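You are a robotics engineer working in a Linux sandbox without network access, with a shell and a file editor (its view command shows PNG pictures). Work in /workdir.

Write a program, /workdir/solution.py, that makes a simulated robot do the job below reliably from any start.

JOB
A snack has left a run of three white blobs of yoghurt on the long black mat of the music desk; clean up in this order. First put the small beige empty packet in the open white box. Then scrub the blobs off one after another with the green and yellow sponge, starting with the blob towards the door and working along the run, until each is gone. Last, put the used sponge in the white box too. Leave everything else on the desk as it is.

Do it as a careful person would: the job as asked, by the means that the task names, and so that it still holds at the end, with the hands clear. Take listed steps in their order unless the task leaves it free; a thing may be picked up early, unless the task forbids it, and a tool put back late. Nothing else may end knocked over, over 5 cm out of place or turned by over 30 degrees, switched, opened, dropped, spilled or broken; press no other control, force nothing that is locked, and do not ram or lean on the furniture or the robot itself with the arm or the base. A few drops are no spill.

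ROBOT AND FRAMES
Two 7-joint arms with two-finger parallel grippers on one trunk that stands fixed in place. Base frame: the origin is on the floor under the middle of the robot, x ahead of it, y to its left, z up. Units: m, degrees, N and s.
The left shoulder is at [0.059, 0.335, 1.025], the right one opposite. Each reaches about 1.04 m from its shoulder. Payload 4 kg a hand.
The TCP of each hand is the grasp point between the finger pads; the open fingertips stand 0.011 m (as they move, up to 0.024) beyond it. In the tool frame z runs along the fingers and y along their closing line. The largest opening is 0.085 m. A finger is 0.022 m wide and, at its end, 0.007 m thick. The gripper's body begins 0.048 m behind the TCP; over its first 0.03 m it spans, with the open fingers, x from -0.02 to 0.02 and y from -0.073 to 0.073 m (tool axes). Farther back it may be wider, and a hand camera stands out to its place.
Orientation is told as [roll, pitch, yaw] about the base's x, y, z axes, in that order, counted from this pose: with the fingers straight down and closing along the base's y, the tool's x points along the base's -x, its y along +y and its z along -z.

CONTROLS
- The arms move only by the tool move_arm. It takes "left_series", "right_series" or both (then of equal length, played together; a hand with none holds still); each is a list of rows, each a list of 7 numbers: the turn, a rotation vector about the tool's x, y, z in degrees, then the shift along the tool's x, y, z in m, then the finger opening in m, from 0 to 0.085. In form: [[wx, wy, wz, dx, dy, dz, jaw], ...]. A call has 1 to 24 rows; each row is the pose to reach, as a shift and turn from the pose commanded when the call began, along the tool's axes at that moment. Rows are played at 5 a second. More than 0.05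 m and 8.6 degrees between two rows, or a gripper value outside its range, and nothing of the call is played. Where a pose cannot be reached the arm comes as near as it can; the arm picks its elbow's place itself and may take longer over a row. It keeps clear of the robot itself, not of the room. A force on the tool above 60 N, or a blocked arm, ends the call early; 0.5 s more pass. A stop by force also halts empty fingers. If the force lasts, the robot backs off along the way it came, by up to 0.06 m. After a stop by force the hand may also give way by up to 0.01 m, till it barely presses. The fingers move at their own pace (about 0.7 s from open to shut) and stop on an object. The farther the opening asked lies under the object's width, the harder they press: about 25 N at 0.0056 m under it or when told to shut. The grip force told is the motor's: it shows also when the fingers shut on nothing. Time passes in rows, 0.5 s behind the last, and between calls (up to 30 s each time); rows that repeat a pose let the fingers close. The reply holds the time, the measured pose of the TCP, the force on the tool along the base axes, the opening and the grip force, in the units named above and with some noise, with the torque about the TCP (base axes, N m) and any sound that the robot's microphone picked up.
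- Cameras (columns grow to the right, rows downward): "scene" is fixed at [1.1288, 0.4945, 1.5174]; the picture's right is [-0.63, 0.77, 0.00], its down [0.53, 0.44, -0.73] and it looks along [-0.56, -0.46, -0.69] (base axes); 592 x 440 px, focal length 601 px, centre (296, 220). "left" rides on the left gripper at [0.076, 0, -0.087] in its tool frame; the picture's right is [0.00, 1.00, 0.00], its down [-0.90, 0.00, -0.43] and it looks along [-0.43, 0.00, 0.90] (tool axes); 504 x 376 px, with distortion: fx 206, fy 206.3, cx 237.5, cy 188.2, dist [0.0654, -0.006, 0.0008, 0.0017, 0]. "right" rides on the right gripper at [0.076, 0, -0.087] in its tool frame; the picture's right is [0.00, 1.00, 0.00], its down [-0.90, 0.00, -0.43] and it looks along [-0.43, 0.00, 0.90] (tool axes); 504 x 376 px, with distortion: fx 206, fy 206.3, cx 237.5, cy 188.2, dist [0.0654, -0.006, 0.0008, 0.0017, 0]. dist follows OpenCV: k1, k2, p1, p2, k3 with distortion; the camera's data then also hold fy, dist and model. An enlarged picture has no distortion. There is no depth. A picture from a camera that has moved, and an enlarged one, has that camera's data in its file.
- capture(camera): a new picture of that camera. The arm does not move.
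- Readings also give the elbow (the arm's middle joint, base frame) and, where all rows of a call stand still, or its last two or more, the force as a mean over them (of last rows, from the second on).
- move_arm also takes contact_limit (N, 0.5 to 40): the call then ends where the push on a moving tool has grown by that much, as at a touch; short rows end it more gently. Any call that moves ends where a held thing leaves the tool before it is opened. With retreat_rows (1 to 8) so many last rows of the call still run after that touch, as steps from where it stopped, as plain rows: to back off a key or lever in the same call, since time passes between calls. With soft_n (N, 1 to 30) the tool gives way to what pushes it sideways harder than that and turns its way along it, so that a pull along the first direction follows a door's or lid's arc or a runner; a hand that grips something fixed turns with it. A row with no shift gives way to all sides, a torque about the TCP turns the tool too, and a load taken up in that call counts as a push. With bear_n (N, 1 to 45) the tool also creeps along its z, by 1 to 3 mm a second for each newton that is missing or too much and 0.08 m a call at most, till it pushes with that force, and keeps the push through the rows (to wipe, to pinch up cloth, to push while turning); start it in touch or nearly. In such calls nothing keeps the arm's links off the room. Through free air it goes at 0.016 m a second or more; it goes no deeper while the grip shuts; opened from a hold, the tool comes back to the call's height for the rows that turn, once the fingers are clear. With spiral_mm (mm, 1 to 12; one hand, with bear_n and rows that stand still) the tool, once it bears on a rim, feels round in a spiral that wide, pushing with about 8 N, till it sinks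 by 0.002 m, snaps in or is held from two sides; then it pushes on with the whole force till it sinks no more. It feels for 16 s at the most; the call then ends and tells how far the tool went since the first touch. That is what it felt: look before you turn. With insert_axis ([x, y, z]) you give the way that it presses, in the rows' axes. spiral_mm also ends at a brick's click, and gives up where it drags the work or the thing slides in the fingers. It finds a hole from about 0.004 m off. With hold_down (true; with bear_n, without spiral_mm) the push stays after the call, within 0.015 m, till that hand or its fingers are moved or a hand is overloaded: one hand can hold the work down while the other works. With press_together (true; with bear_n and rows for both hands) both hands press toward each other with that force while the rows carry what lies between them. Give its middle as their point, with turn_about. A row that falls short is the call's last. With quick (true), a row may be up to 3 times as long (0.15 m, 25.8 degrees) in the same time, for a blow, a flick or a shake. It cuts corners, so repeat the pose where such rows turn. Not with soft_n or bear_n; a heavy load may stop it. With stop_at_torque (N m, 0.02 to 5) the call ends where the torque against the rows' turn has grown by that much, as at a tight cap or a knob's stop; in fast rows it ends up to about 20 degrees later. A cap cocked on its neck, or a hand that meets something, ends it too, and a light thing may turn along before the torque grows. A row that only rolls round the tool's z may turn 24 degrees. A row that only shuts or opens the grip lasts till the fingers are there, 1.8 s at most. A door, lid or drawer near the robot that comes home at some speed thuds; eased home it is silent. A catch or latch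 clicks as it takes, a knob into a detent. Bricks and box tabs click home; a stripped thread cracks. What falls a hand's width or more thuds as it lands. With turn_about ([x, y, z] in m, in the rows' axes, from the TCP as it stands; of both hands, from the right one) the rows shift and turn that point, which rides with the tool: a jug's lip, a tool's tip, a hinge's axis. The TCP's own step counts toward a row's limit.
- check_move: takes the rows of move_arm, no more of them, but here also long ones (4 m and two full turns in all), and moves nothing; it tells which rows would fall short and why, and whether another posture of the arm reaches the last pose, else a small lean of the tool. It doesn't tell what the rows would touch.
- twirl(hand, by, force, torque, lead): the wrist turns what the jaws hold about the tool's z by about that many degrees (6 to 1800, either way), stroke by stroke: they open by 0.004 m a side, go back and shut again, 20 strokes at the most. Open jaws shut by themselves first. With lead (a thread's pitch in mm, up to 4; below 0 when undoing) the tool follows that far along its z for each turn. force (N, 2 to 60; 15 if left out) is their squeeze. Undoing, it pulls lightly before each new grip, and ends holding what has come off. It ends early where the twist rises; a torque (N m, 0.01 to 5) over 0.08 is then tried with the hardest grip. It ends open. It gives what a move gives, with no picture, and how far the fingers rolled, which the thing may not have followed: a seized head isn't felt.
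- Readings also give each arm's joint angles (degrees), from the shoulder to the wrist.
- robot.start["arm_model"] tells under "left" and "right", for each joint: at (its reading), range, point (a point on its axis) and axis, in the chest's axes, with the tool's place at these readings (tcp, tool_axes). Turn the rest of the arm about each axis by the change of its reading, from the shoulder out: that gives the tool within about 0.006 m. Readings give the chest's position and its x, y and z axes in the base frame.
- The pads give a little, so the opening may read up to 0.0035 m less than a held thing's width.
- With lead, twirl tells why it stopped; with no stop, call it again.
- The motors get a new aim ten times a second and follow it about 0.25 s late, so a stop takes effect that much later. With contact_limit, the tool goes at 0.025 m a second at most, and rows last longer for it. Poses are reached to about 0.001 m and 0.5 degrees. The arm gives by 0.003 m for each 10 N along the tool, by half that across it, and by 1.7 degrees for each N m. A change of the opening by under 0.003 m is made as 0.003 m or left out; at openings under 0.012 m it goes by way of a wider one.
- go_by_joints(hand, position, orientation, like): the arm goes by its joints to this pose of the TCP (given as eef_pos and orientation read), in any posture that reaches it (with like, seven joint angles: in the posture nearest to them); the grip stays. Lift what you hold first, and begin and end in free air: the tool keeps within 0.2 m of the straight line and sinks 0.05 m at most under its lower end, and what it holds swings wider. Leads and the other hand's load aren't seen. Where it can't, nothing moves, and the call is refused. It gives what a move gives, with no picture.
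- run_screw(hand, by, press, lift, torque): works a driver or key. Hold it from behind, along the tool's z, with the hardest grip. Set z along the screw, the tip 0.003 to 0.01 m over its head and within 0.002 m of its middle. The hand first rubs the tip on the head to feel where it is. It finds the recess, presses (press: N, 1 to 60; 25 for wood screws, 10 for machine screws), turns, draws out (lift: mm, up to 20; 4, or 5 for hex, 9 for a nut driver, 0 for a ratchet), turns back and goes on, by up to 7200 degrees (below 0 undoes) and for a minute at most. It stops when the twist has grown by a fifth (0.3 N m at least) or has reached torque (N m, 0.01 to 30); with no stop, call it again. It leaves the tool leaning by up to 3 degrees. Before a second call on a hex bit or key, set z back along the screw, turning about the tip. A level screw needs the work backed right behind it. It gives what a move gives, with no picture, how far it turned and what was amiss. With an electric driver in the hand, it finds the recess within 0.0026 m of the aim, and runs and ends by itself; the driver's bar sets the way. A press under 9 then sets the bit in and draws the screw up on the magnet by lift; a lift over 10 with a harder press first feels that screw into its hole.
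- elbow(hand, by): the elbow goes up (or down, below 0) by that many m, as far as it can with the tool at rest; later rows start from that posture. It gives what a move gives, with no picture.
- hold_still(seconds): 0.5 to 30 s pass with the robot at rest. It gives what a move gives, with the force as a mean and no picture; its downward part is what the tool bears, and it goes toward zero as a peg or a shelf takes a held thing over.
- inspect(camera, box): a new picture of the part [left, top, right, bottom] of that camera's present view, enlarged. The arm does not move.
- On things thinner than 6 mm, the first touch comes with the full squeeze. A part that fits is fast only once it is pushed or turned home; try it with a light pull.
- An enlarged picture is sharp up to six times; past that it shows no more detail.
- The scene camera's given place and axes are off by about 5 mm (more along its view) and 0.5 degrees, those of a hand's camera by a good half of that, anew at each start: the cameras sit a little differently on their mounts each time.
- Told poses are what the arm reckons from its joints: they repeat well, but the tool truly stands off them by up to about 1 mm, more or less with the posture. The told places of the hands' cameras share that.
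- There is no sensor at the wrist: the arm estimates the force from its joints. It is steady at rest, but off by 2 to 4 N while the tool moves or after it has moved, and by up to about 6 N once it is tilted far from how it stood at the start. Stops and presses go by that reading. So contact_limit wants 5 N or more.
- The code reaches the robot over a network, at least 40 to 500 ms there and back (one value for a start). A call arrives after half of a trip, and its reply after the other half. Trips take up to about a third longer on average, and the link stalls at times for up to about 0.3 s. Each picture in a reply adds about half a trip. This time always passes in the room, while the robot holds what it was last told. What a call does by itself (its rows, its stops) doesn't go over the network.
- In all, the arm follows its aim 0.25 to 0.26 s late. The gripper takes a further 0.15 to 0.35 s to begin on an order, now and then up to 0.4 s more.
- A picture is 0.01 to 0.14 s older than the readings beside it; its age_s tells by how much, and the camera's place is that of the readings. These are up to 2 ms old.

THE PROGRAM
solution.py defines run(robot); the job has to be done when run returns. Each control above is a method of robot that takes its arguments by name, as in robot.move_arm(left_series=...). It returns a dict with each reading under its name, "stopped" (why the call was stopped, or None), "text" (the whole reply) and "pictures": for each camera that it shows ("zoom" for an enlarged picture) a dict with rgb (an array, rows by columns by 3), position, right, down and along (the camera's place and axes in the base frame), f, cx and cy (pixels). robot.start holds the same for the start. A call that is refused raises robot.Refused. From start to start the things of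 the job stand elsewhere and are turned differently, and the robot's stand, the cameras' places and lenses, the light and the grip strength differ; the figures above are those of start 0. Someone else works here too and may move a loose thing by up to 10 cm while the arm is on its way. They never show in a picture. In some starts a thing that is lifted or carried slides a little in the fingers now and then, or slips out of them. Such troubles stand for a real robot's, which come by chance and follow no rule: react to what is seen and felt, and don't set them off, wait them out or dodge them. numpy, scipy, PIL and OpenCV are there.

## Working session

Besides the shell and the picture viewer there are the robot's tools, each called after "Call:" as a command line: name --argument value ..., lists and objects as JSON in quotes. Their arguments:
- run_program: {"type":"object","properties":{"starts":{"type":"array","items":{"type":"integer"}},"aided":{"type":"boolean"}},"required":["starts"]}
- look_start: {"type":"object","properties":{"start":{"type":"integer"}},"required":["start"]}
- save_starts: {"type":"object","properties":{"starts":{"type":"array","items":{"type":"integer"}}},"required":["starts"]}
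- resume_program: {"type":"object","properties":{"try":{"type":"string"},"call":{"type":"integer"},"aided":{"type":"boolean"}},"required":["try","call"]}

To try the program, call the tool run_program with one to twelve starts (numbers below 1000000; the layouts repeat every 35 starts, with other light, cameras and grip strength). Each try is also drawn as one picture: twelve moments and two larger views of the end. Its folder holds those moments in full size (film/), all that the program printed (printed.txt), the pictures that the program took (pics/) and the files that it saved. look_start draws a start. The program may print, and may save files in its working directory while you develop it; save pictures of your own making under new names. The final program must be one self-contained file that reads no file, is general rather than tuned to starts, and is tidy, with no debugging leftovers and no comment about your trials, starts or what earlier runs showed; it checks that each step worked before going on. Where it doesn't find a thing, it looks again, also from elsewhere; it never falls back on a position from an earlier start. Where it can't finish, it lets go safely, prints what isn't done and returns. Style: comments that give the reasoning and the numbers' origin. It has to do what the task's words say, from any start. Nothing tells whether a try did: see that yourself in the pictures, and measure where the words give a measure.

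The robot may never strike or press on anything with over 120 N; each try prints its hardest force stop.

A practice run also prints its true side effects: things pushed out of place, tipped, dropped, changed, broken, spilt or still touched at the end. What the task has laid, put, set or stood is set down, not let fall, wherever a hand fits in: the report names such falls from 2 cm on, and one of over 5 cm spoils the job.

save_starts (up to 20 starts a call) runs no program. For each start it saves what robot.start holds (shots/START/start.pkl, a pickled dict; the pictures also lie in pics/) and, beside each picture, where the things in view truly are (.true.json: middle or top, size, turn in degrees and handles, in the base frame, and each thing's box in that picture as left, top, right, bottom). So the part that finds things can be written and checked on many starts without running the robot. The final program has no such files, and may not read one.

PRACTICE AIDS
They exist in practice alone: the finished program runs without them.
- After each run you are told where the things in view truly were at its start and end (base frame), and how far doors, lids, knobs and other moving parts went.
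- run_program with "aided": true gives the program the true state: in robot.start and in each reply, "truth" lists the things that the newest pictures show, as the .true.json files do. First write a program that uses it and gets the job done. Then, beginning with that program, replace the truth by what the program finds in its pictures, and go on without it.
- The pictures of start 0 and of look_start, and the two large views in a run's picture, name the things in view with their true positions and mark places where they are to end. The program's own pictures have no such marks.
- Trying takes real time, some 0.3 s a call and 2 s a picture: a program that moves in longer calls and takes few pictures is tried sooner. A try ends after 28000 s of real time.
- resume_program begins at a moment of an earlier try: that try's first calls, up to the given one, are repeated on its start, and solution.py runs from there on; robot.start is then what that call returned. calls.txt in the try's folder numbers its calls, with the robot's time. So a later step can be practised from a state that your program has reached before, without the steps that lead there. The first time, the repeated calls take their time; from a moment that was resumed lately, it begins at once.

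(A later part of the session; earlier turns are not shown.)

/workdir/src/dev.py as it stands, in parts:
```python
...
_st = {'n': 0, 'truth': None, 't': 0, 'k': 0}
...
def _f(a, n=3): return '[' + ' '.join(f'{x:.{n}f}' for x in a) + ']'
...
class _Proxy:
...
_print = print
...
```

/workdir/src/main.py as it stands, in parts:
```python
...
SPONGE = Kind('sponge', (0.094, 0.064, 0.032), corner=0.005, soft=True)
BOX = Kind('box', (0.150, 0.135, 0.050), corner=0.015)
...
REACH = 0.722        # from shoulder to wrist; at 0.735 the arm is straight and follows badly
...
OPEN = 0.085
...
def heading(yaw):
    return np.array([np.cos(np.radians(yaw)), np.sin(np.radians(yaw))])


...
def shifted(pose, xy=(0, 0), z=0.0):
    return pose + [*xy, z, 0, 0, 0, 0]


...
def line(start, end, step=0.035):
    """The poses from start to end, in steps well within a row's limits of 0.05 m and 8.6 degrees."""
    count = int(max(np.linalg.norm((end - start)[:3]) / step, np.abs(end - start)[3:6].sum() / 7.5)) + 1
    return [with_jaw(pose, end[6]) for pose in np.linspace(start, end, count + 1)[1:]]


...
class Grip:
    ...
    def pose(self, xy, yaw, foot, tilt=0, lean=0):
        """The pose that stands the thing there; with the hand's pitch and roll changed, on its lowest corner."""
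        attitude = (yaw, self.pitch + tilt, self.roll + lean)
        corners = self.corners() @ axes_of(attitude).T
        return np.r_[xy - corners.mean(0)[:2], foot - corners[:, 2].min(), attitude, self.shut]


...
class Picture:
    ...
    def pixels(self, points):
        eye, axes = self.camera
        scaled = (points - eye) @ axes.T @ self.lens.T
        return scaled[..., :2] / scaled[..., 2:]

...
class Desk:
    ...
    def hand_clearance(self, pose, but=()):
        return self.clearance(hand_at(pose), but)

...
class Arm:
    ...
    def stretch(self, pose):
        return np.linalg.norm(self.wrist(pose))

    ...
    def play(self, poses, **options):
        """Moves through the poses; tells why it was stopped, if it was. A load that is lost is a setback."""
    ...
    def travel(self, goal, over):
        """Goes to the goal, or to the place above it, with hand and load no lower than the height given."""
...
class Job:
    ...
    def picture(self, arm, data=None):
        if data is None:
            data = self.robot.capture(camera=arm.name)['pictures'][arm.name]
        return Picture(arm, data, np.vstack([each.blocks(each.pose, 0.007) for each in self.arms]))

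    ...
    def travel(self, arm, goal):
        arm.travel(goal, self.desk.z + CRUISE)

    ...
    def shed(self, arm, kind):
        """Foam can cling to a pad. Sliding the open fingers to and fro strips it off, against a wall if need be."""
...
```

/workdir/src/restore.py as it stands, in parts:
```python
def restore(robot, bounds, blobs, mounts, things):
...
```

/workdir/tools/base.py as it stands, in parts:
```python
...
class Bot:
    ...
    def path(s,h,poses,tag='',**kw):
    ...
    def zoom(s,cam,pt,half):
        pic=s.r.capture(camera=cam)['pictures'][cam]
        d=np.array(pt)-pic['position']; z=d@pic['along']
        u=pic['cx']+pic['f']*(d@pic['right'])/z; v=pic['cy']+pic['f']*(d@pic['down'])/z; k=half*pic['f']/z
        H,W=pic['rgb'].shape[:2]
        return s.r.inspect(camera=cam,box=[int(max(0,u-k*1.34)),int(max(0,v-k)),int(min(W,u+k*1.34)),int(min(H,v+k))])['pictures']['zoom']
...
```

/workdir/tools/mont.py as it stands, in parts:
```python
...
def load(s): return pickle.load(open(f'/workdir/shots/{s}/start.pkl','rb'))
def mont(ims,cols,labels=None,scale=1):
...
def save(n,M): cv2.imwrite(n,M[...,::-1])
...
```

View /workdir/view/a.png

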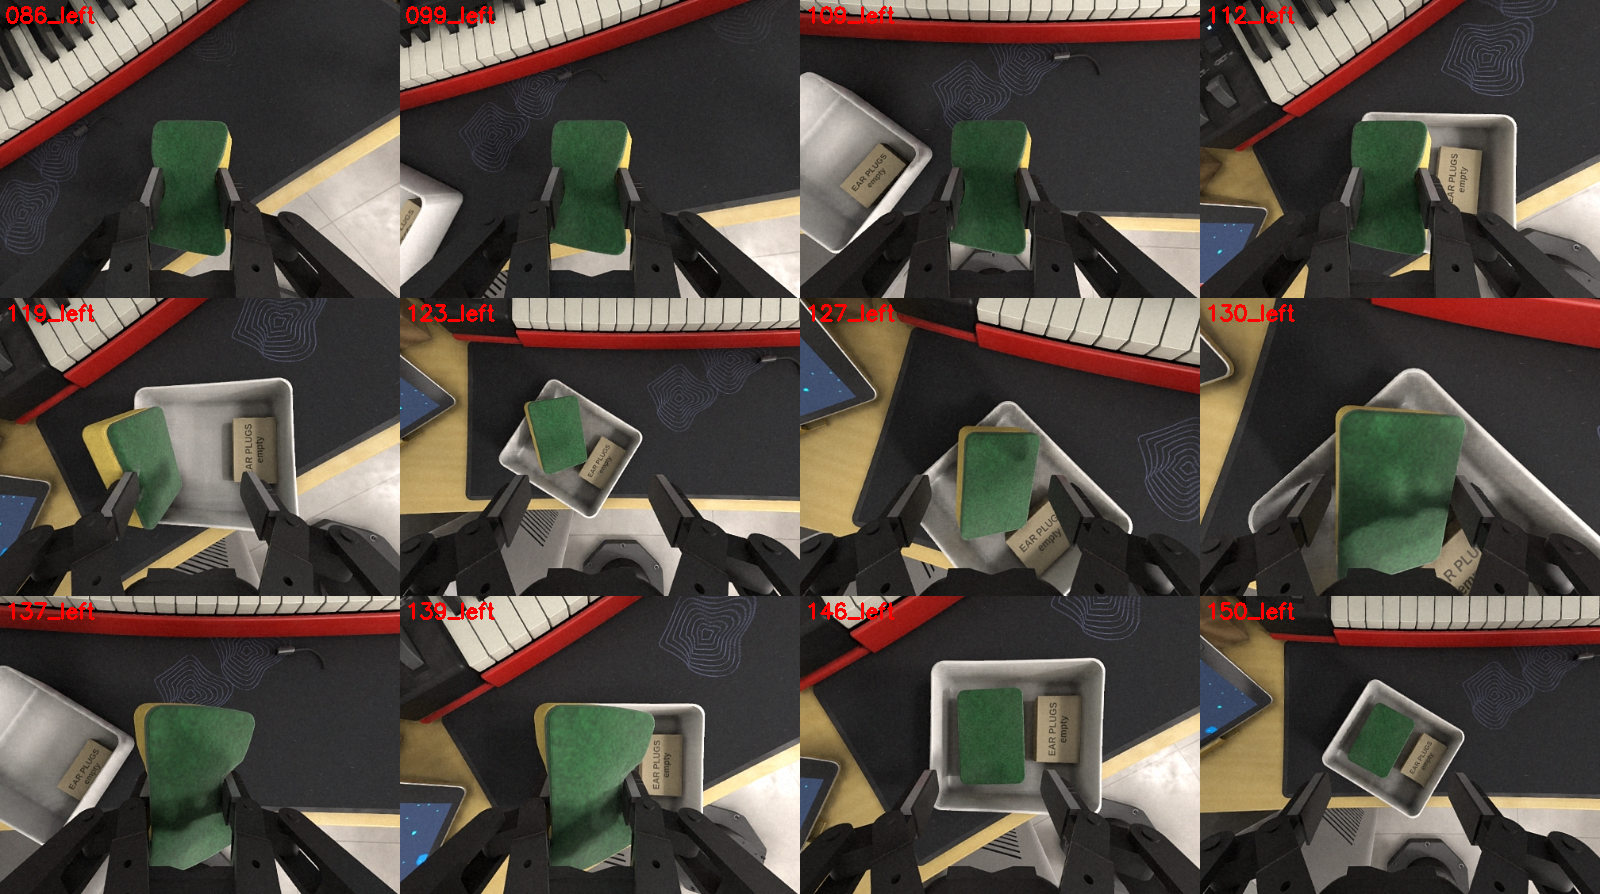

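```bash
cd /workdir && python3 - <<'E'
import sys,glob,cv2,numpy as np
sys.path.insert(0,'tools'); import mont
fs=[f'runs/030_start61/pics/{n}.png' for n in ('008_left','043_left','047_left','052_left','059_left','062_left')]
fs+=[f'runs/030_start61/film/{n}.png' for n in ('03_62s','04_76s')]
fs+=[f'runs/030_start63/pics/{n}_left.png' for n in ('066','113','116','123','127','132','137')]
fs+=sorted(glob.glob('runs/030_start60/pics/*zoom.png'))[1:2]
mont.save('view/a.png',mont.mont([cv2.resize(cv2.imread(f)[...,::-1],(400,298)) for f in fs],4,[f[14:16]+' '+f.split('/')[-1][:-4] for f in fs]))
E
```

```text
(no output)
```

View /workdir/view/a.png

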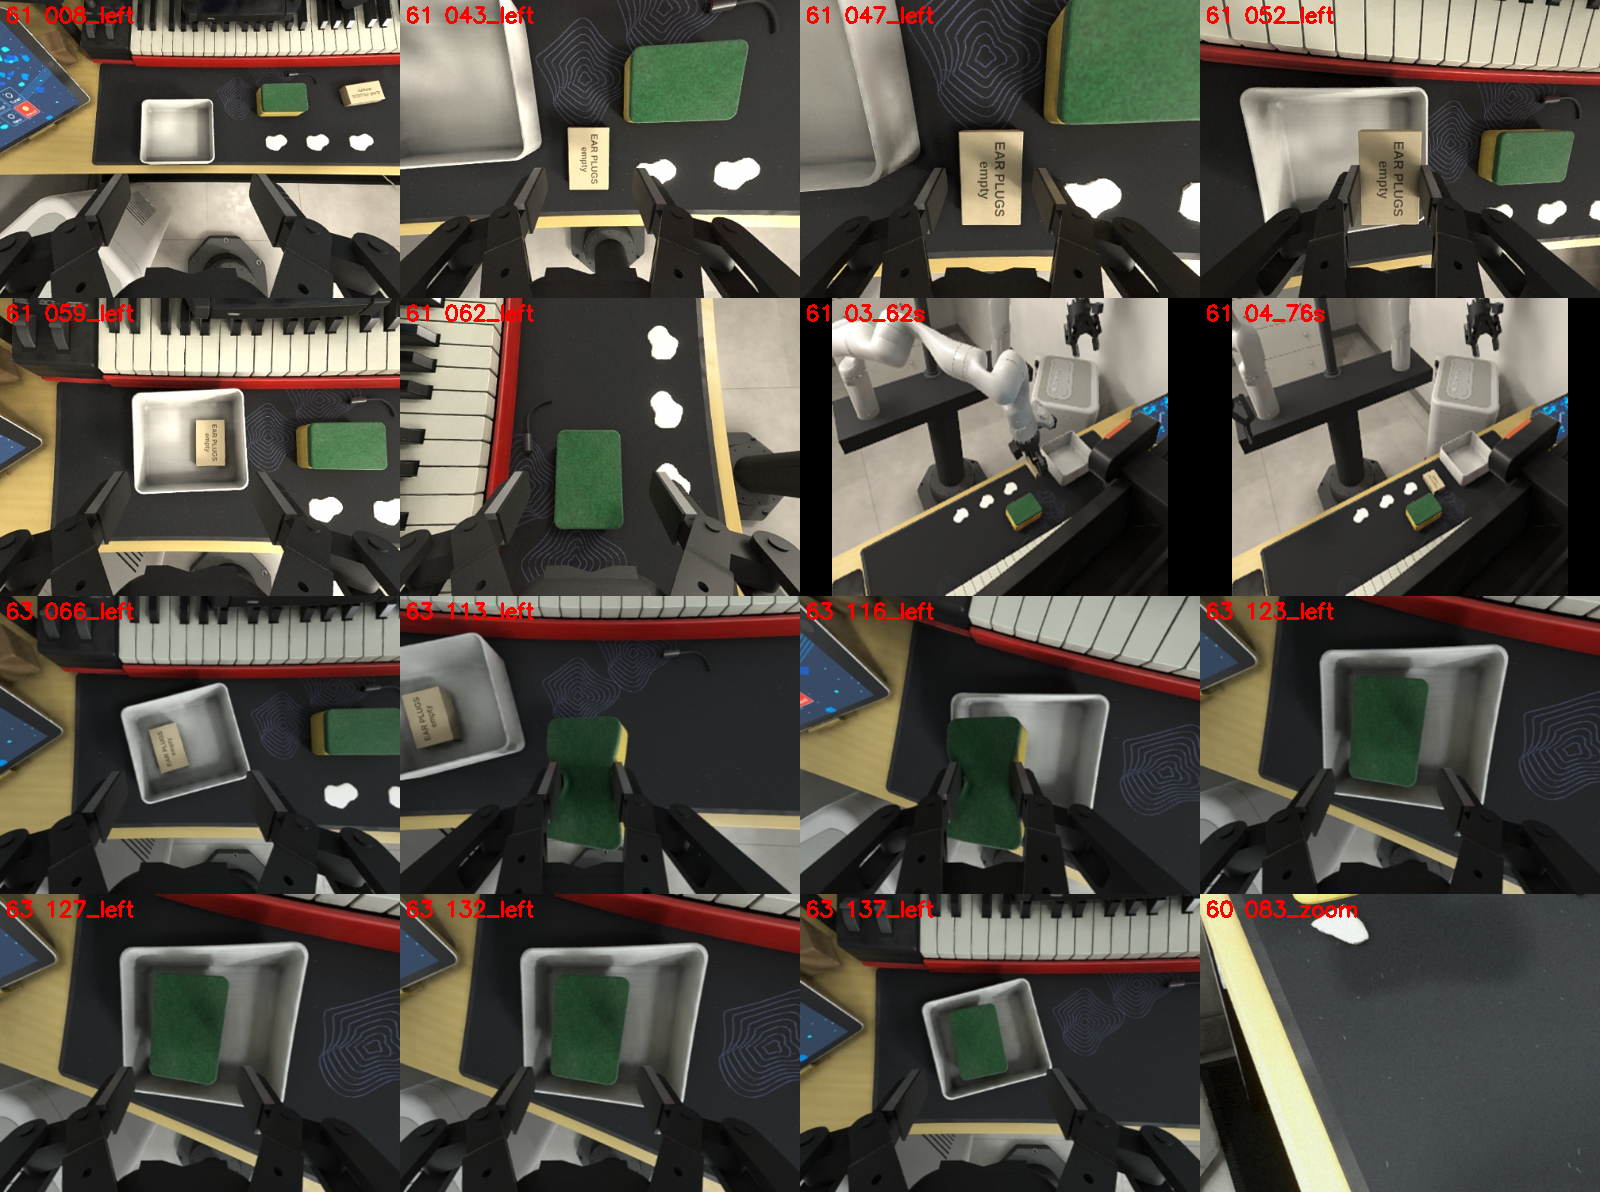

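```bash
cd /workdir && ls -la src runs | head -70; cat src/dev.py; ls runs | sed 's/_.*//' | uniq -c | tr '\n' ' '
```

```text
runs:
total 428
drwxr-xr-x 107 agent agent 4096 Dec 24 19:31 .
drwxr-xr-x   9 agent agent 4096 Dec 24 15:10 ..
drwxr-xr-x   3 agent agent 4096 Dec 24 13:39 002_start1
drwxr-xr-x   4 agent agent 4096 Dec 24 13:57 004_start0
drwxr-xr-x   4 agent agent 4096 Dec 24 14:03 005_start0
drwxr-xr-x   4 agent agent 4096 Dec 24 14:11 006_start0
drwxr-xr-x   4 agent agent 4096 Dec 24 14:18 007_start0
drwxr-xr-x   4 agent agent 4096 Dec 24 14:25 008_start1
drwxr-xr-x   4 agent agent 4096 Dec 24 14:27 008_start2
drwxr-xr-x   4 agent agent 4096 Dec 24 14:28 008_start4
drwxr-xr-x   4 agent agent 4096 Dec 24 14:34 009_start0
drwxr-xr-x   4 agent agent 4096 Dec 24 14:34 009_start11
drwxr-xr-x   4 agent agent 4096 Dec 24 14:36 009_start14
drwxr-xr-x   4 agent agent 4096 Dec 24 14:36 009_start15
drwxr-xr-x   4 agent agent 4096 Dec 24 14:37 009_start16
drwxr-xr-x   4 agent agent 4096 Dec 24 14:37 009_start18
drwxr-xr-x   4 agent agent 4096 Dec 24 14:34 009_start2
drwxr-xr-x   4 agent agent 4096 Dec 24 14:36 009_start23
drwxr-xr-x   4 agent agent 4096 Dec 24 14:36 009_start25
drwxr-xr-x   4 agent agent 4096 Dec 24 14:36 009_start30
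drwxr-xr-x   4 agent agent 4096 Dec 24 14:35 009_start5
drwxr-xr-x   4 agent agent 4096 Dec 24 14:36 009_start9
drwxr-xr-x   4 agent agent 4096 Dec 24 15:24 010_start0
drwxr-xr-x   4 agent agent 4096 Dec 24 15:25 010_start2
drwxr-xr-x   4 agent agent 4096 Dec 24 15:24 010_start9
drwxr-xr-x   4 agent agent 4096 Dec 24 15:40 011_start9
drwxr-xr-x   4 agent agent 4096 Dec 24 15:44 012_start9
drwxr-xr-x   4 agent agent 4096 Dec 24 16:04 013_start1
drwxr-xr-x   4 agent agent 4096 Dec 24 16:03 013_start10
drwxr-xr-x   4 agent agent 4096 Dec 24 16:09 013_start11
drwxr-xr-x   4 agent agent 4096 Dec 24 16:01 013_start13
drwxr-xr-x   4 agent agent 4096 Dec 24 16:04 013_start14
drwxr-xr-x   4 agent agent 4096 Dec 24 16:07 013_start20
drwxr-xr-x   4 agent agent 4096 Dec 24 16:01 013_start3
drwxr-xr-x   4 agent agent 4096 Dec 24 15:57 013_start4
drwxr-xr-x   4 agent agent 4096 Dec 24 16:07 013_start5
drwxr-xr-x   4 agent agent 4096 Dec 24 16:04 013_start7
drwxr-xr-x   4 agent agent 4096 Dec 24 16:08 013_start8
drwxr-xr-x   4 agent agent 4096 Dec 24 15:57 013_start9
drwxr-xr-x   4 agent agent 4096 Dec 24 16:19 014_start9
drwxr-xr-x   4 agent agent 4096 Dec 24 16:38 015_start1
drwxr-xr-x   4 agent agent 4096 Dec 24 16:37 015_start16
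drwxr-xr-x   4 agent agent 4096 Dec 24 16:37 015_start30
drwxr-xr-x   4 agent agent 4096 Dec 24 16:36 015_start9
drwxr-xr-x   4 agent agent 4096 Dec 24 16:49 016_start12
drwxr-xr-x   4 agent agent 4096 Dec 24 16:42 016_start2
drwxr-xr-x   4 agent agent 4096 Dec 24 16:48 016_start20
drwxr-xr-x   4 agent agent 4096 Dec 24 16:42 016_start25
drwxr-xr-x   4 agent agent 4096 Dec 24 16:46 016_start34
drwxr-xr-x   4 agent agent 4096 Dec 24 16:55 017_start34
drwxr-xr-x   4 agent agent 4096 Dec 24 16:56 018_start34
drwxr-xr-x   4 agent agent 4096 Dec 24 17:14 019_start17
drwxr-xr-x   4 agent agent 4096 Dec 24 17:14 019_start19
drwxr-xr-x   4 agent agent 4096 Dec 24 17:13 019_start21
drwxr-xr-x   4 agent agent 4096 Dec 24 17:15 019_start22
drwxr-xr-x   4 agent agent 4096 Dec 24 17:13 019_start24
drwxr-xr-x   4 agent agent 4096 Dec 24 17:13 019_start25
drwxr-xr-x   4 agent agent 4096 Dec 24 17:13 019_start26
drwxr-xr-x   4 agent agent 4096 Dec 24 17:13 019_start27
drwxr-xr-x   4 agent agent 4096 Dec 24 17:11 019_start28
drwxr-xr-x   4 agent agent 4096 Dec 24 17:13 019_start34
drwxr-xr-x   4 agent agent 4096 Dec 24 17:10 019_start6
drwxr-xr-x   4 agent agent 4096 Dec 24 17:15 019_start9
drwxr-xr-x   4 agent agent 4096 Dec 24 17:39 020_start34
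drwxr-xr-x   4 agent agent 4096 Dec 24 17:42 021_start34
drwxr-xr-x   4 agent agent 4096 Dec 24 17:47 022_start34
drwxr-xr-x   4 agent agent 4096 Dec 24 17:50 023_start34
drwxr-xr-x   4 agent agent 4096 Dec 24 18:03 024_start19


# ---- development logging (not part of the final program)
import time as _time, traceback as _tb, pickle as _pk, sys as _sys
_log = open('log.txt', 'w', buffering=1)
_st = {'n': 0, 'truth': None, 't': 0, 'k': 0}
_N = {PACKET: 'empty packet', SPONGE: 'sponge', BOX: 'storage box'}
def _L(*a): print(*a, file=_log)
def _f(a, n=3): return '[' + ' '.join(f'{x:.{n}f}' for x in a) + ']'
def _who():
    return '>'.join(f.name for f in _tb.extract_stack()[:-2] if f.name in
                    'survey find_door locate look_down park pick put lay_down stow watch rub scrub leave travel lower close release swing shed'.split())
class _Proxy:
    def __init__(s, r): s._r = r; s.start = r.start; s.Refused = r.Refused; s.keep(r.start)
    def keep(s, rep):
        if rep.get('truth'):
            t = rep['truth']; t = t['things'] if isinstance(t, dict) else t
            _st['truth'] = {x['name']: x for x in t}
    def __getattr__(s, name):
        def call(**kw):
            _st['n'] += 1
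            try: rep = getattr(s._r, name)(**kw)
            except s.Refused as e:
                _L(_st['n'], name, 'REFUSED', e, _who()); raise
            s.keep(rep)
            if 'left_eef_pos' in rep:
                hands = [h for h in ('left', 'right') if f'{h}_series' in kw or kw.get('hand') == h] or []
                _st['t'] = rep['time_s']
                txt = ' '.join(f"{h[0]}{len(kw.get(h+'_series', []))} {_f(rep[h+'_eef_pos'],4)} ypr{_f(rep[h+'_orientation'][::-1],0)} w{rep[h+'_width']*1000:.1f} g{rep[h+'_grip_force']:.1f} F{_f(rep[h+'_wrist_force'],1)} q7 {rep[h+'_joint angles'][6]:.0f}" for h in hands)
                extra = {k: v for k, v in rep.items() if k in ('sound', 'sounds', 'heard') and v}
                _L(_st['n'], f"t{rep['time_s']:.1f}", name if name != 'move_arm' else '', _who(), txt, 'STOP ' + str(rep['stopped']) if rep['stopped'] else '', extra or '')
                _st.setdefault('texts', open('texts.txt', 'w', buffering=1)).write(f"--{_st['n']}\n{rep['text']}\n") if 'texts' not in _st else _st['texts'].write(f"--{_st['n']}\n{rep['text']}\n")
            return rep
        return call
def _show(v):
    im = np.zeros(v.seen.shape + (3,), np.uint8); im[v.seen] = 90; im[v.bare] = 20
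    im[v.white] = 255; im[v.beige] = (230, 170, 120); im[v.spongy] = (0, 200, 0); im[v.red] = (255, 0, 0); im[~v.seen] = (0, 0, 120)
    return im
_upd = Desk.update
def _update(self, picture, held=None):
    before = dict(self.things); _upd(self, picture, held); out = []
    for kind in _N:
        b = self.things.get(kind); tr = (_st['truth'] or {}).get(_N[kind])
        if b is before.get(kind): continue
        if b is None: out.append(f'{kind.name} LOST'); continue
        e = f" err{_f((b.xy - tr['centre'][:2]) * 1000, 0)}z{(tr['centre'][2]-self.z)*1000:.0f} " + (f"{(b.yaw - tr['yaw'] + 90) % 180 - 90:.0f}" if 'yaw' in tr else '') if tr else ''
        out.append(f"{kind.name} {_f(b.xy)} y{b.yaw:.0f} h{b.size[2]*1000:.0f} f{(b.foot-self.z)*1000:.0f}{' GUESS' if self.seen_from[kind] > 9 else ''}{e}")
    _st['k'] += 1
    _L(f"{_st['n']}   look{_st['k']}", picture.arm.name[0], '; '.join(out))
    _pk.dump((picture.arm.name, picture.arm.mount, picture.told, picture.lens, picture.rgb, picture.filled, picture.hiding, self.bounds, self.z), open(f"look{_st['k']}.pkl", 'wb'))
Desk.update = _update
_res = Desk.residue
def _residue(self, picture, blob, spared):
    left = _res(self, picture, blob, spared)
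    _L(f"{_st['n']}   residue", len(left), _f((left.mean(0) - blob) * 1000, 0) if len(left) else '')
    return left
Desk.residue = _residue
_sur = Job.survey
def _survey(self):
    _sur(self); d = self.desk
    _L('   survey', d.z, _f(d.bounds.ravel()), [_f(b) for b in d.blobs], self.worker.name, [_f(a.mount * 1000, 1) for a in self.arms])
Job.survey = _survey
_print = print
def print(*a, **k):
    _print(*a, **k)
    if 'file' not in k: _print('!!', *a, file=_log)
_run = run
def run(robot):
    t = _time.process_time()
    try: _run(_Proxy(robot))
    except Exception: _L(_tb.format_exc()); raise
    _print(f"calls {_st['n']} time {_st['t']:.0f} cpu {_time.process_time() - t:.0f}")
      1 002       1 004       1 005       1 006       1 007       3 008      12 009       3 010       1 011       1 012      12 013       1 014       4 015       5 016       1 017       1 018      12 019       1 020       1 021       1 022       1 023       1 024       1 025       1 026      12 027       1 028      12 029      12 030 
```

```bash
cd /workdir && ls src; ls -d runs/02[0-8]* | grep -v 027; for r in runs/028* runs/026*; do echo "== $r"; awk '/^def run\(robot\)/{n++} n>=2' $r/solution.py | tail -60; done; sed -n 84,100p runs/030_start58/calls.txt
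```

```text
__pycache__
dev.py
exp1.py
exp2.py
exp3.py
main.py
main_v13.py
main_v14.py
main_v15.py
p1.py
restore.py
runs/020_start34
runs/021_start34
runs/022_start34
runs/023_start34
runs/024_start19
runs/025_start34
runs/026_start19
runs/028_start55
== runs/028_start55
def run(robot):
    t = _time.process_time()
    try: _run(_Proxy(robot))
    except Exception: _L(_tb.format_exc()); raise
    _print(f"calls {_st['n']} time {_st['t']:.0f} cpu {_time.process_time() - t:.0f}")

def run(robot):
    robot = _Proxy(robot)
    L = Arm(robot, 'left')
    L.aim[6] = 0.04; L.aim[3:6] = 160, 30, 0
    g = Grip(SPONGE, SPONGE.size, 30, 0, 0, 0.045)
    mid = g.pose(np.array([0.669, -0.111]), 160, 0.753)
    def show(tag):
        robot.capture(camera='left')
        s = _st['truth'].get('sponge')
        _print(tag, _f(L.pose[:3], 4), 'sponge', _f(s['centre'], 3), s['corners'])
    show('start')
    L.play(line(L.aim, shifted(mid, z=0.010), 0.02)); show('above')
    L.play([shifted(mid, z=-0.003)] * 2); show('down')
    for a in (270, 0, 60, 120, 180, 270):
        L.play([shifted(mid, 0.014 * heading(a), -0.003)] * 2); show(a)
    L.play(line(L.aim, shifted(mid, z=0.06), 0.02)); show('up')
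== runs/026_start19
def run(robot):
    t = _time.process_time()
    try: _run(_Proxy(robot))
    except Exception: _L(_tb.format_exc()); raise
    _print(f"calls {_st['n']} time {_st['t']:.0f} cpu {_time.process_time() - t:.0f}")

def restore(robot, bounds, blobs, mounts, things):
    job = Job(robot); d = job.desk
    d.bounds = np.reshape(bounds, (2, 2)); d.keyboard = np.array([0, d.bounds[1, 0]]); d.blobs = [np.array(b) for b in blobs]
    for a, m in zip(job.arms, mounts): a.mount = np.array(m) / 1000
    for a in job.arms:
        a.aim[3] = a.pose[3] = (a.pose[3] * a.side % 360) * a.side
    for kind, (x, y, yaw) in things.items():
        d.things[kind] = Block(np.array([x, y]), yaw, kind.size, d.z, kind.corner); d.seen_from[kind] = .3
    d.box_yaw = things[BOX][2]
    return job

def run(robot):
    robot = _Proxy(robot)
    if robot.start['left_eef_pos'][0] < 0.7:
        job = restore(robot, [0.624, -0.397, 0.857, 0.483], [], [[0.0, -0.3, 2.6, -0.7, 2.1, 0.1], [0] * 6], {BOX: (.693, .303, 133)})
    else:
        job = restore(robot, [0.624, -0.397, 0.857, 0.483], [], [[0] * 6, [0] * 6], {BOX: (.729, .298, 147)})
    L = job.arms[0]; L.aim[6] = 0.076
    play = L.play
    def slow(poses, **kw):
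        r = play(poses, **kw)
        robot.capture(camera='left'); s = _st['truth'].get('sponge')
        _print(len(poses), _f(L.pose[:3], 4), 'sponge', _f(s['centre'], 4), s['top_z'])
        return r
    L.play = slow
    job.shed(L, SPONGE)
84 192.8 s move_arm
85 194.9 s move_arm
86 195.2 s capture
87 198.6 s move_arm
88 198.9 s capture
89 201.0 s move_arm
90 204.6 s move_arm
91 206.7 s move_arm
92 209.9 s move_arm
93 211.6 s move_arm
94 211.9 s capture
95 215.6 s move_arm
96 217.5 s move_arm
97 219.7 s move_arm
98 220.1 s capture
99 222.2 s move_arm
100 223.7 s hold_still
```

```bash
cd /workdir && cp solution.py src/main_v16_final.py && cat src/restore.py | head -20 && cat > src/exp4.py <<'E'

def run(robot):
    robot = _Proxy(robot)
    job = restore(robot, [0.674, -0.497, 0.907, 0.383], [], [[0] * 6, [0] * 6], {BOX: (.745, .194, 53)})
    L, R = job.arms; L.aim[6] = 0.076
    rest = L.aim.copy(); _print('rest', _f(rest))
    job.travel(R, np.array([0.70, -0.02, 0.93, -120, 45, 0, OPEN]))
    def show(tag):
        robot.capture(camera='left'); s = _st['truth'].get('sponge'); b = _st['truth'].get('storage box')
        p = job.picture(R); px = p.pixels(np.array([[0.755, 0.215, 0.79]]))[0]
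        robot.inspect(camera='right', box=[int(v) for v in (px[0] - 64, px[1] - 48, px[0] + 64, px[1] + 48)])
        _print(tag, _f(L.pose[:3], 4), 'sponge', s and _f(s['centre'], 3), s and s['top_z'], 'box', b and _f(b['centre']))
    show('released')
    for length, rise in ((-0.020, 0), (0.032, 0.015), (0.032, 0.03), (0.032, 0.045)):
        end = shifted(rest, length * heading(rest[3]), rise)
        _print('clear', round(job.desk.hand_clearance(end), 4), round(L.stretch(end), 3))
        end = next((p for p in (shifted(rest, s * length * heading(rest[3]), rise) for s in (1, .75, .5)) if job.desk.hand_clearance(p) > 0.002 and L.stretch(p) < REACH), shifted(rest, z=rise))
        L.play([*line(L.aim, end, 0.01), end]); show((length, rise))
E
cat src/main.py src/dev.py src/restore.py src/exp4.py > solution.py
```

```text
def restore(robot, bounds, blobs, mounts, things):
    job = Job(robot); d = job.desk
    d.bounds = np.reshape(bounds, (2, 2)); d.keyboard = np.array([0, d.bounds[1, 0]]); d.blobs = [np.array(b) for b in blobs]
    for a, m in zip(job.arms, mounts): a.mount = np.array(m) / 1000
    for a in job.arms:
        a.aim[3] = a.pose[3] = (a.pose[3] * a.side % 360) * a.side
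    for kind, (x, y, yaw) in things.items():
        d.things[kind] = Block(np.array([x, y]), yaw, kind.size, d.z, kind.corner); d.seen_from[kind] = .3
    d.box_yaw = things[BOX][2]
    return job
```

Call:
resume_program --try "030_start58" --call 91 --aided true

```text
start 58: the program ran to its end; ended at 225 s after 20 calls; force stops 0; side effects: none; picture: runs/031_start58/film.png
truly, at the start (base frame, m): empty packet middle [0.838, -0.233, 0.761], turned -4.0 degrees; storage box middle [0.745, 0.194, 0.778], turned 53.0 degrees; sponge middle [0.815, -0.04, 0.769]; cooler power button middle [0.413, 0.389, 0.76], slid to -0.0 (shut 0.0, open 0.001); cooler speed button middle [0.381, 0.418, 0.76], slid to -0.0 (shut 0.0, open 0.001); desk mat middle [0.794, -0.056, 0.751], turned -90.0 degrees; cooler cool button middle [0.35, 0.448, 0.76], slid to -0.0 (shut 0.0, open 0.001)
truly, at the end (base frame, m): empty packet middle [0.715, 0.15, 0.765], turned -37.0 degrees; storage box middle [0.743, 0.191, 0.778], turned 53.0 degrees; sponge middle [0.761, 0.205, 0.773]; desk mat middle [0.794, -0.056, 0.751], turned -90.0 degrees; lowest f piano key middle [0.974, 0.22, 0.793], turned to -0.0 degrees (shut 0.0, open 3.0); lowest g piano key middle [0.973, 0.195, 0.793], turned to -0.0 degrees (shut 0.0, open 3.0); lowest e piano key middle [0.975, 0.239, 0.793], turned to -0.0 degrees (shut 0.0, open 3.0); short adapter cable middle [0.876, -0.101, 0.757], turned -90.0 degrees; lowest d piano key middle [0.976, 0.264, 0.793], turned to -0.0 degrees (shut 0.0, open 3.0); lowest a piano key middle [0.973, 0.17, 0.793], turned to -0.0 degrees (shut 0.0, open 3.0); modulation wheel middle [0.958, 0.34, 0.791], turned to 0.0 degrees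 (shut -35.0, open 35.0); lowest c piano key middle [0.976, 0.29, 0.793], turned to -0.0 degrees (shut 0.0, open 3.0); lowest b piano key middle [0.973, 0.145, 0.793], turned to -0.0 degrees (shut 0.0, open 3.0); low c piano key middle [0.973, 0.127, 0.793], turned to -0.0 degrees (shut 0.0, open 3.0); pitch wheel middle [0.959, 0.38, 0.791], turned to 0.0 degrees (shut 0.0, open 35.0); low d piano key middle [0.973, 0.101, 0.793], turned to -0.0 degrees (shut 0.0, open 3.0)
truly, parts that move: cooler power button slides from 0 (shut) to 1 (open) mm: -0 at the start, -0 to -0 on the way, -0 at the end; cooler speed button slides from 0 (shut) to 1 (open) mm: -0 at the start, -0 to -0 on the way, -0 at the end; cooler cool button slides from 0 (shut) to 1 (open) mm: -0 at the start, -0 to -0 on the way, -0 at the end; high d piano key turns from 0 (shut) to 3 (open) degrees: -0 at the start, -0 to -0 on the way, -0 at the end; high e piano key turns from 0 (shut) to 3 (open) degrees: -0 at the start, -0 to -0 on the way, -0 at the end; high c piano key turns from 0 (shut) to 3 (open) degrees: -0 at the start, -0 to -0 on the way, -0 at the end; high f piano key turns from 0 (shut) to 3 (open) degrees: -0 at the start, -0 to -0 on the way, -0 at the end; medium b piano key turns from 0 (shut) to 3 (open) degrees: -0 at the start, -0 to -0 on the way, -0 at the end
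rest [0.745 0.209 0.795 142.500 30.000 -10.700 0.076]
released [0.7446 0.2093 0.7950] sponge [0.759 0.209 0.773] 0.789 box [0.744 0.192 0.778]
clear 0.007 0.554
(-0.02, 0) [0.7604 0.1963 0.7951] sponge [0.761 0.205 0.773] 0.789 box [0.744 0.191 0.778]
clear 0.0082 0.51
(0.032, 0.015) [0.7191 0.2281 0.8105] sponge [0.761 0.205 0.773] 0.789 box [0.743 0.191 0.778]
clear 0.0174 0.512
(0.032, 0.03) [0.7194 0.2283 0.8253] sponge [0.761 0.205 0.773] 0.789 box [0.743 0.191 0.778]
clear 0.0271 0.514
(0.032, 0.045) [0.7188 0.2288 0.8402] sponge [0.761 0.205 0.773] 0.789 box [0.743 0.191 0.778]
```

```bash
cd /workdir && python3 - <<'E'
import sys,glob,cv2,numpy as np
sys.path.insert(0,'tools'); import mont
fs=[f for f in sorted(glob.glob('runs/031_start58/pics/*.png')) if 'left' in f or 'zoom' in f][-10:]
fs=fs[0::2][:4]+fs[1::2][:4]
mont.save('view/a.png',mont.mont([cv2.resize(cv2.imread(f)[...,::-1],(400,298)) for f in fs],4,[f.split('/')[-1][:-4] for f in fs]))
E
cat > src/exp4.py <<'E'

def run(robot):
    robot = _Proxy(robot)
    job = restore(robot, [0.674, -0.497, 0.907, 0.383], [], [[0] * 6, [0] * 6], {BOX: (.745, .194, 53)})
    L, R = job.arms; L.aim[6] = 0.076
    play = L.play
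    def slow(poses, **kw):
        r = play(poses, **kw)
        robot.capture(camera='left'); s = _st['truth'].get('sponge'); b = _st['truth'].get('storage box')
        _print(len(poses), _f(L.pose[:3], 4), 'sponge', s and _f(s['centre'], 3), s and s['top_z'], 'box', b and _f(b['centre']))
        return r
    L.play = slow
    job.shed(L, SPONGE)
E
cat src/main.py src/dev.py src/restore.py src/exp4.py > solution.py
```

```text
(no output)
```

View /workdir/view/a.png

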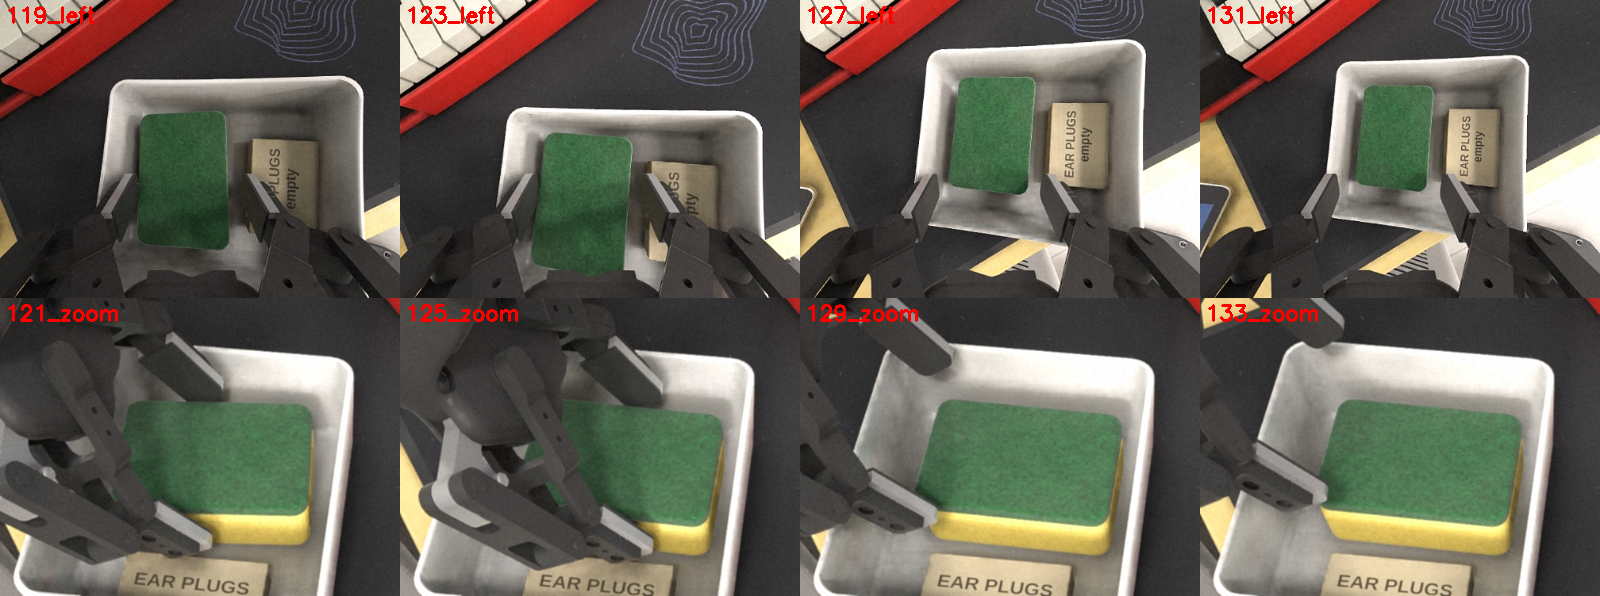

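Call:
resume_program --try "030_start58" --call 91 --aided true

```text
start 58: the program ran to its end; ended at 213 s after 5 calls; force stops 0; side effects: none; picture: runs/032_start58/film.png
truly, at the start (base frame, m): empty packet middle [0.838, -0.233, 0.761], turned -4.0 degrees; storage box middle [0.745, 0.194, 0.778], turned 53.0 degrees; sponge middle [0.815, -0.04, 0.769]; cooler power button middle [0.413, 0.389, 0.76], slid to -0.0 (shut 0.0, open 0.001); cooler speed button middle [0.381, 0.418, 0.76], slid to -0.0 (shut 0.0, open 0.001); desk mat middle [0.794, -0.056, 0.751], turned -90.0 degrees; cooler cool button middle [0.35, 0.448, 0.76], slid to -0.0 (shut 0.0, open 0.001)
truly, at the end (base frame, m): empty packet middle [0.716, 0.148, 0.765], turned -36.0 degrees; storage box middle [0.743, 0.19, 0.778], turned 54.0 degrees; sponge middle [0.761, 0.204, 0.773]; lowest f piano key middle [0.974, 0.22, 0.793], turned to -0.0 degrees (shut 0.0, open 3.0); lowest g piano key middle [0.973, 0.195, 0.793], turned to -0.0 degrees (shut 0.0, open 3.0); lowest e piano key middle [0.975, 0.239, 0.793], turned to -0.0 degrees (shut 0.0, open 3.0); lowest d piano key middle [0.976, 0.264, 0.793], turned to -0.0 degrees (shut 0.0, open 3.0); lowest a piano key middle [0.973, 0.17, 0.793], turned to -0.0 degrees (shut 0.0, open 3.0); lowest c piano key middle [0.976, 0.29, 0.793], turned to -0.0 degrees (shut 0.0, open 3.0); modulation wheel middle [0.958, 0.34, 0.791], turned to 0.0 degrees (shut -35.0, open 35.0); lowest b piano key middle [0.973, 0.145, 0.793], turned to -0.0 degrees (shut 0.0, open 3.0); low c piano key middle [0.973, 0.127, 0.793], turned to -0.0 degrees (shut 0.0, open 3.0); pitch wheel middle [0.959, 0.38,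 0.791], turned to 0.0 degrees (shut 0.0, open 35.0); low d piano key middle [0.973, 0.101, 0.793], turned to -0.0 degrees (shut 0.0, open 3.0); lowest f sharp piano key middle [1.008, 0.209, 0.8], turned to -0.0 degrees (shut 0.0, open 3.0); lowest d sharp piano key middle [1.009, 0.25, 0.8], turned to -0.0 degrees (shut 0.0, open 3.0)
truly, parts that move: cooler power button slides from 0 (shut) to 1 (open) mm: -0 at the start, -0 to -0 on the way, -0 at the end; cooler speed button slides from 0 (shut) to 1 (open) mm: -0 at the start, -0 to -0 on the way, -0 at the end; cooler cool button slides from 0 (shut) to 1 (open) mm: -0 at the start, -0 to -0 on the way, -0 at the end; lowest g piano key turns from 0 (shut) to 3 (open) degrees: -0 at the start, -0 to -0 on the way, -0 at the end; lowest f piano key turns from 0 (shut) to 3 (open) degrees: -0 at the start, -0 to -0 on the way, -0 at the end; lowest a piano key turns from 0 (shut) to 3 (open) degrees: -0 at the start, -0 to -0 on the way, -0 at the end; lowest e piano key turns from 0 (shut) to 3 (open) degrees: -0 at the start, -0 to -0 on the way, -0 at the end; lowest b piano key turns from 0 (shut) to 3 (open) degrees: -0 at the start, -0 to -0 on the way, -0 at the end
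12 [0.7188 0.2283 0.8101] sponge [0.761 0.204 0.773] 0.789 box [0.743 0.190 0.778]
4 [0.7188 0.2285 0.8478] sponge [0.761 0.204 0.773] 0.789 box [0.743 0.190 0.778]
```

```bash
cd /workdir && cp src/main.py solution.py && python3 - <<'E'
import sys,glob,cv2,json,numpy as np
sys.path.insert(0,'tools'); import mont
from scipy.spatial.transform import Rotation
ims=[];lab=[]
runs=sorted(glob.glob('runs/027_*')+glob.glob('runs/029_*')+glob.glob('runs/030_*'))+['runs/031_start58','runs/019_start34','runs/019_start19','runs/016_start34']
for r in runs:
    fs=sorted(glob.glob(r+'/pics/*.png'))
    zs=[i for i,f in enumerate(fs) if 'zoom' in f and (not r.startswith('runs/031') or int(f.split('/')[-1][:3])<110)]
    after=[f for f in fs[zs[-1]:] if 'left' in f]
    # roll of the scrubbing grip, from the left picture between the rubs
    mid=[f for f in fs[zs[0]:zs[-1]] if 'left' in f][-1]
    roll=np.degrees(np.arcsin(json.load(open(mid[:-3]+'json'))['right'][2]))
    im=cv2.imread(after[0])[...,::-1][135:335,155:325]
    ims.append(np.clip(cv2.resize(im,(160,190)).astype(float)*1.5,0,255).astype(np.uint8)); lab.append(f"{r.split('start')[1]} r{roll:.0f} n{len(after)}")
mont.save('view/a.png',mont.mont(ims,10,lab))
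E
for r in runs/020* runs/024* runs/025* runs/026*; do echo $r $(wc -l < $r/calls.txt) $(head -c 200 $r/printed.txt | head -3); done; head -3 runs/026_start19/calls.txt
```

```text
runs/020_start34 93 start [0.6674 0.3257 0.7954] 41.9 sponge [0.6700 0.3290 0.7750] None {'corners': [[0.723, 0.336, 0.785], [0.682, 0.381, 0.785], [0.617, 0.322, 0.766], [0.659, 0.276, 0.767]], 'top_z': 0.795} released
runs/024_start19 96 20 [0.7369 0.3313 0.8067] sponge [0.7280 0.3330 0.7780] 0.798 4 [0.7184 0.3049 0.8403] sponge [0.7180 0.3360 0.7730] 0.789
runs/025_start34 84 11 [0.6560 0.2912 0.8100] sponge [0.6780 0.3180 0.7730] 0.789 4 [0.6566 0.2923 0.8405] sponge [0.6780 0.3180 0.7730] 0.789
runs/026_start19 96 12 [0.7012 0.2792 0.8100] sponge [0.7030 0.2970 0.7810] 0.806 4 [0.7011 0.2795 0.8404] sponge [0.7070 0.3080 0.7730] 0.789
1 2.4 s move_arm
2 2.5 s capture
3 13.8 s go_by_jointsTraceback (most recent call last):
  File "<stdin>", line 9, in <module>
IndexError: list index out of range
```

View /workdir/view/a.png

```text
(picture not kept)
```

```bash
cd /workdir && ls runs/031_start58/pics | grep png | tr '\n' ' '; cat > tools/held.py <<'E'
import sys,glob,cv2,json,numpy as np
sys.path.insert(0,'tools'); import mont
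ims=[];lab=[]
for r in [r for p in sys.argv[1:] for r in sorted(glob.glob(f'runs/{p}*'))]:
    fs=sorted(glob.glob(r+'/pics/*.png'))
    zs=[i for i,f in enumerate(fs) if 'zoom' in f]
    after=[f for f in fs[zs[-1]:] if 'left' in f]
    mid=[f for f in fs[zs[0]:zs[-1]] if 'left' in f][-1]
    roll=np.degrees(np.arcsin(json.load(open(mid[:-3]+'json'))['right'][2]))
    im=cv2.imread(after[0])[...,::-1][135:335,155:325]
    ims.append(np.clip(cv2.resize(im,(160,190)).astype(float)*1.5,0,255).astype(np.uint8)); lab.append(f"{r.split('start')[1]} r{roll:.0f} n{len(after)}")
mont.save('view/a.png',mont.mont(ims,10,lab))
E
python3 tools/held.py 027 029 030 019_start34 019_start19 016_start34
```

```text
119_left.png 120_right.png 121_zoom.png 123_left.png 124_right.png 125_zoom.png 127_left.png 128_right.png 129_zoom.png 131_left.png 132_right.png 133_zoom.png 136_left.png 137_right.png 138_zoom.png Traceback (most recent call last):
  File "/workdir/tools/held.py", line 7, in <module>
    after=[f for f in fs[zs[-1]:] if 'left' in f]
                         ~~^^^^
IndexError: list index out of range
```

View /workdir/view/a.png

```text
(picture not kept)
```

```bash
cd /workdir && sed -i "s/^    after=/    if not zs: print('none',r,len(fs)); continue\n    after=/" tools/held.py && python3 tools/held.py 027 029 030 019_start34 019_start19 016_start34; ls -la view/a.png
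```

```text
none runs/016_start34 48
-rw-r--r-- 1 agent agent 1836206 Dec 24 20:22 view/a.png
```

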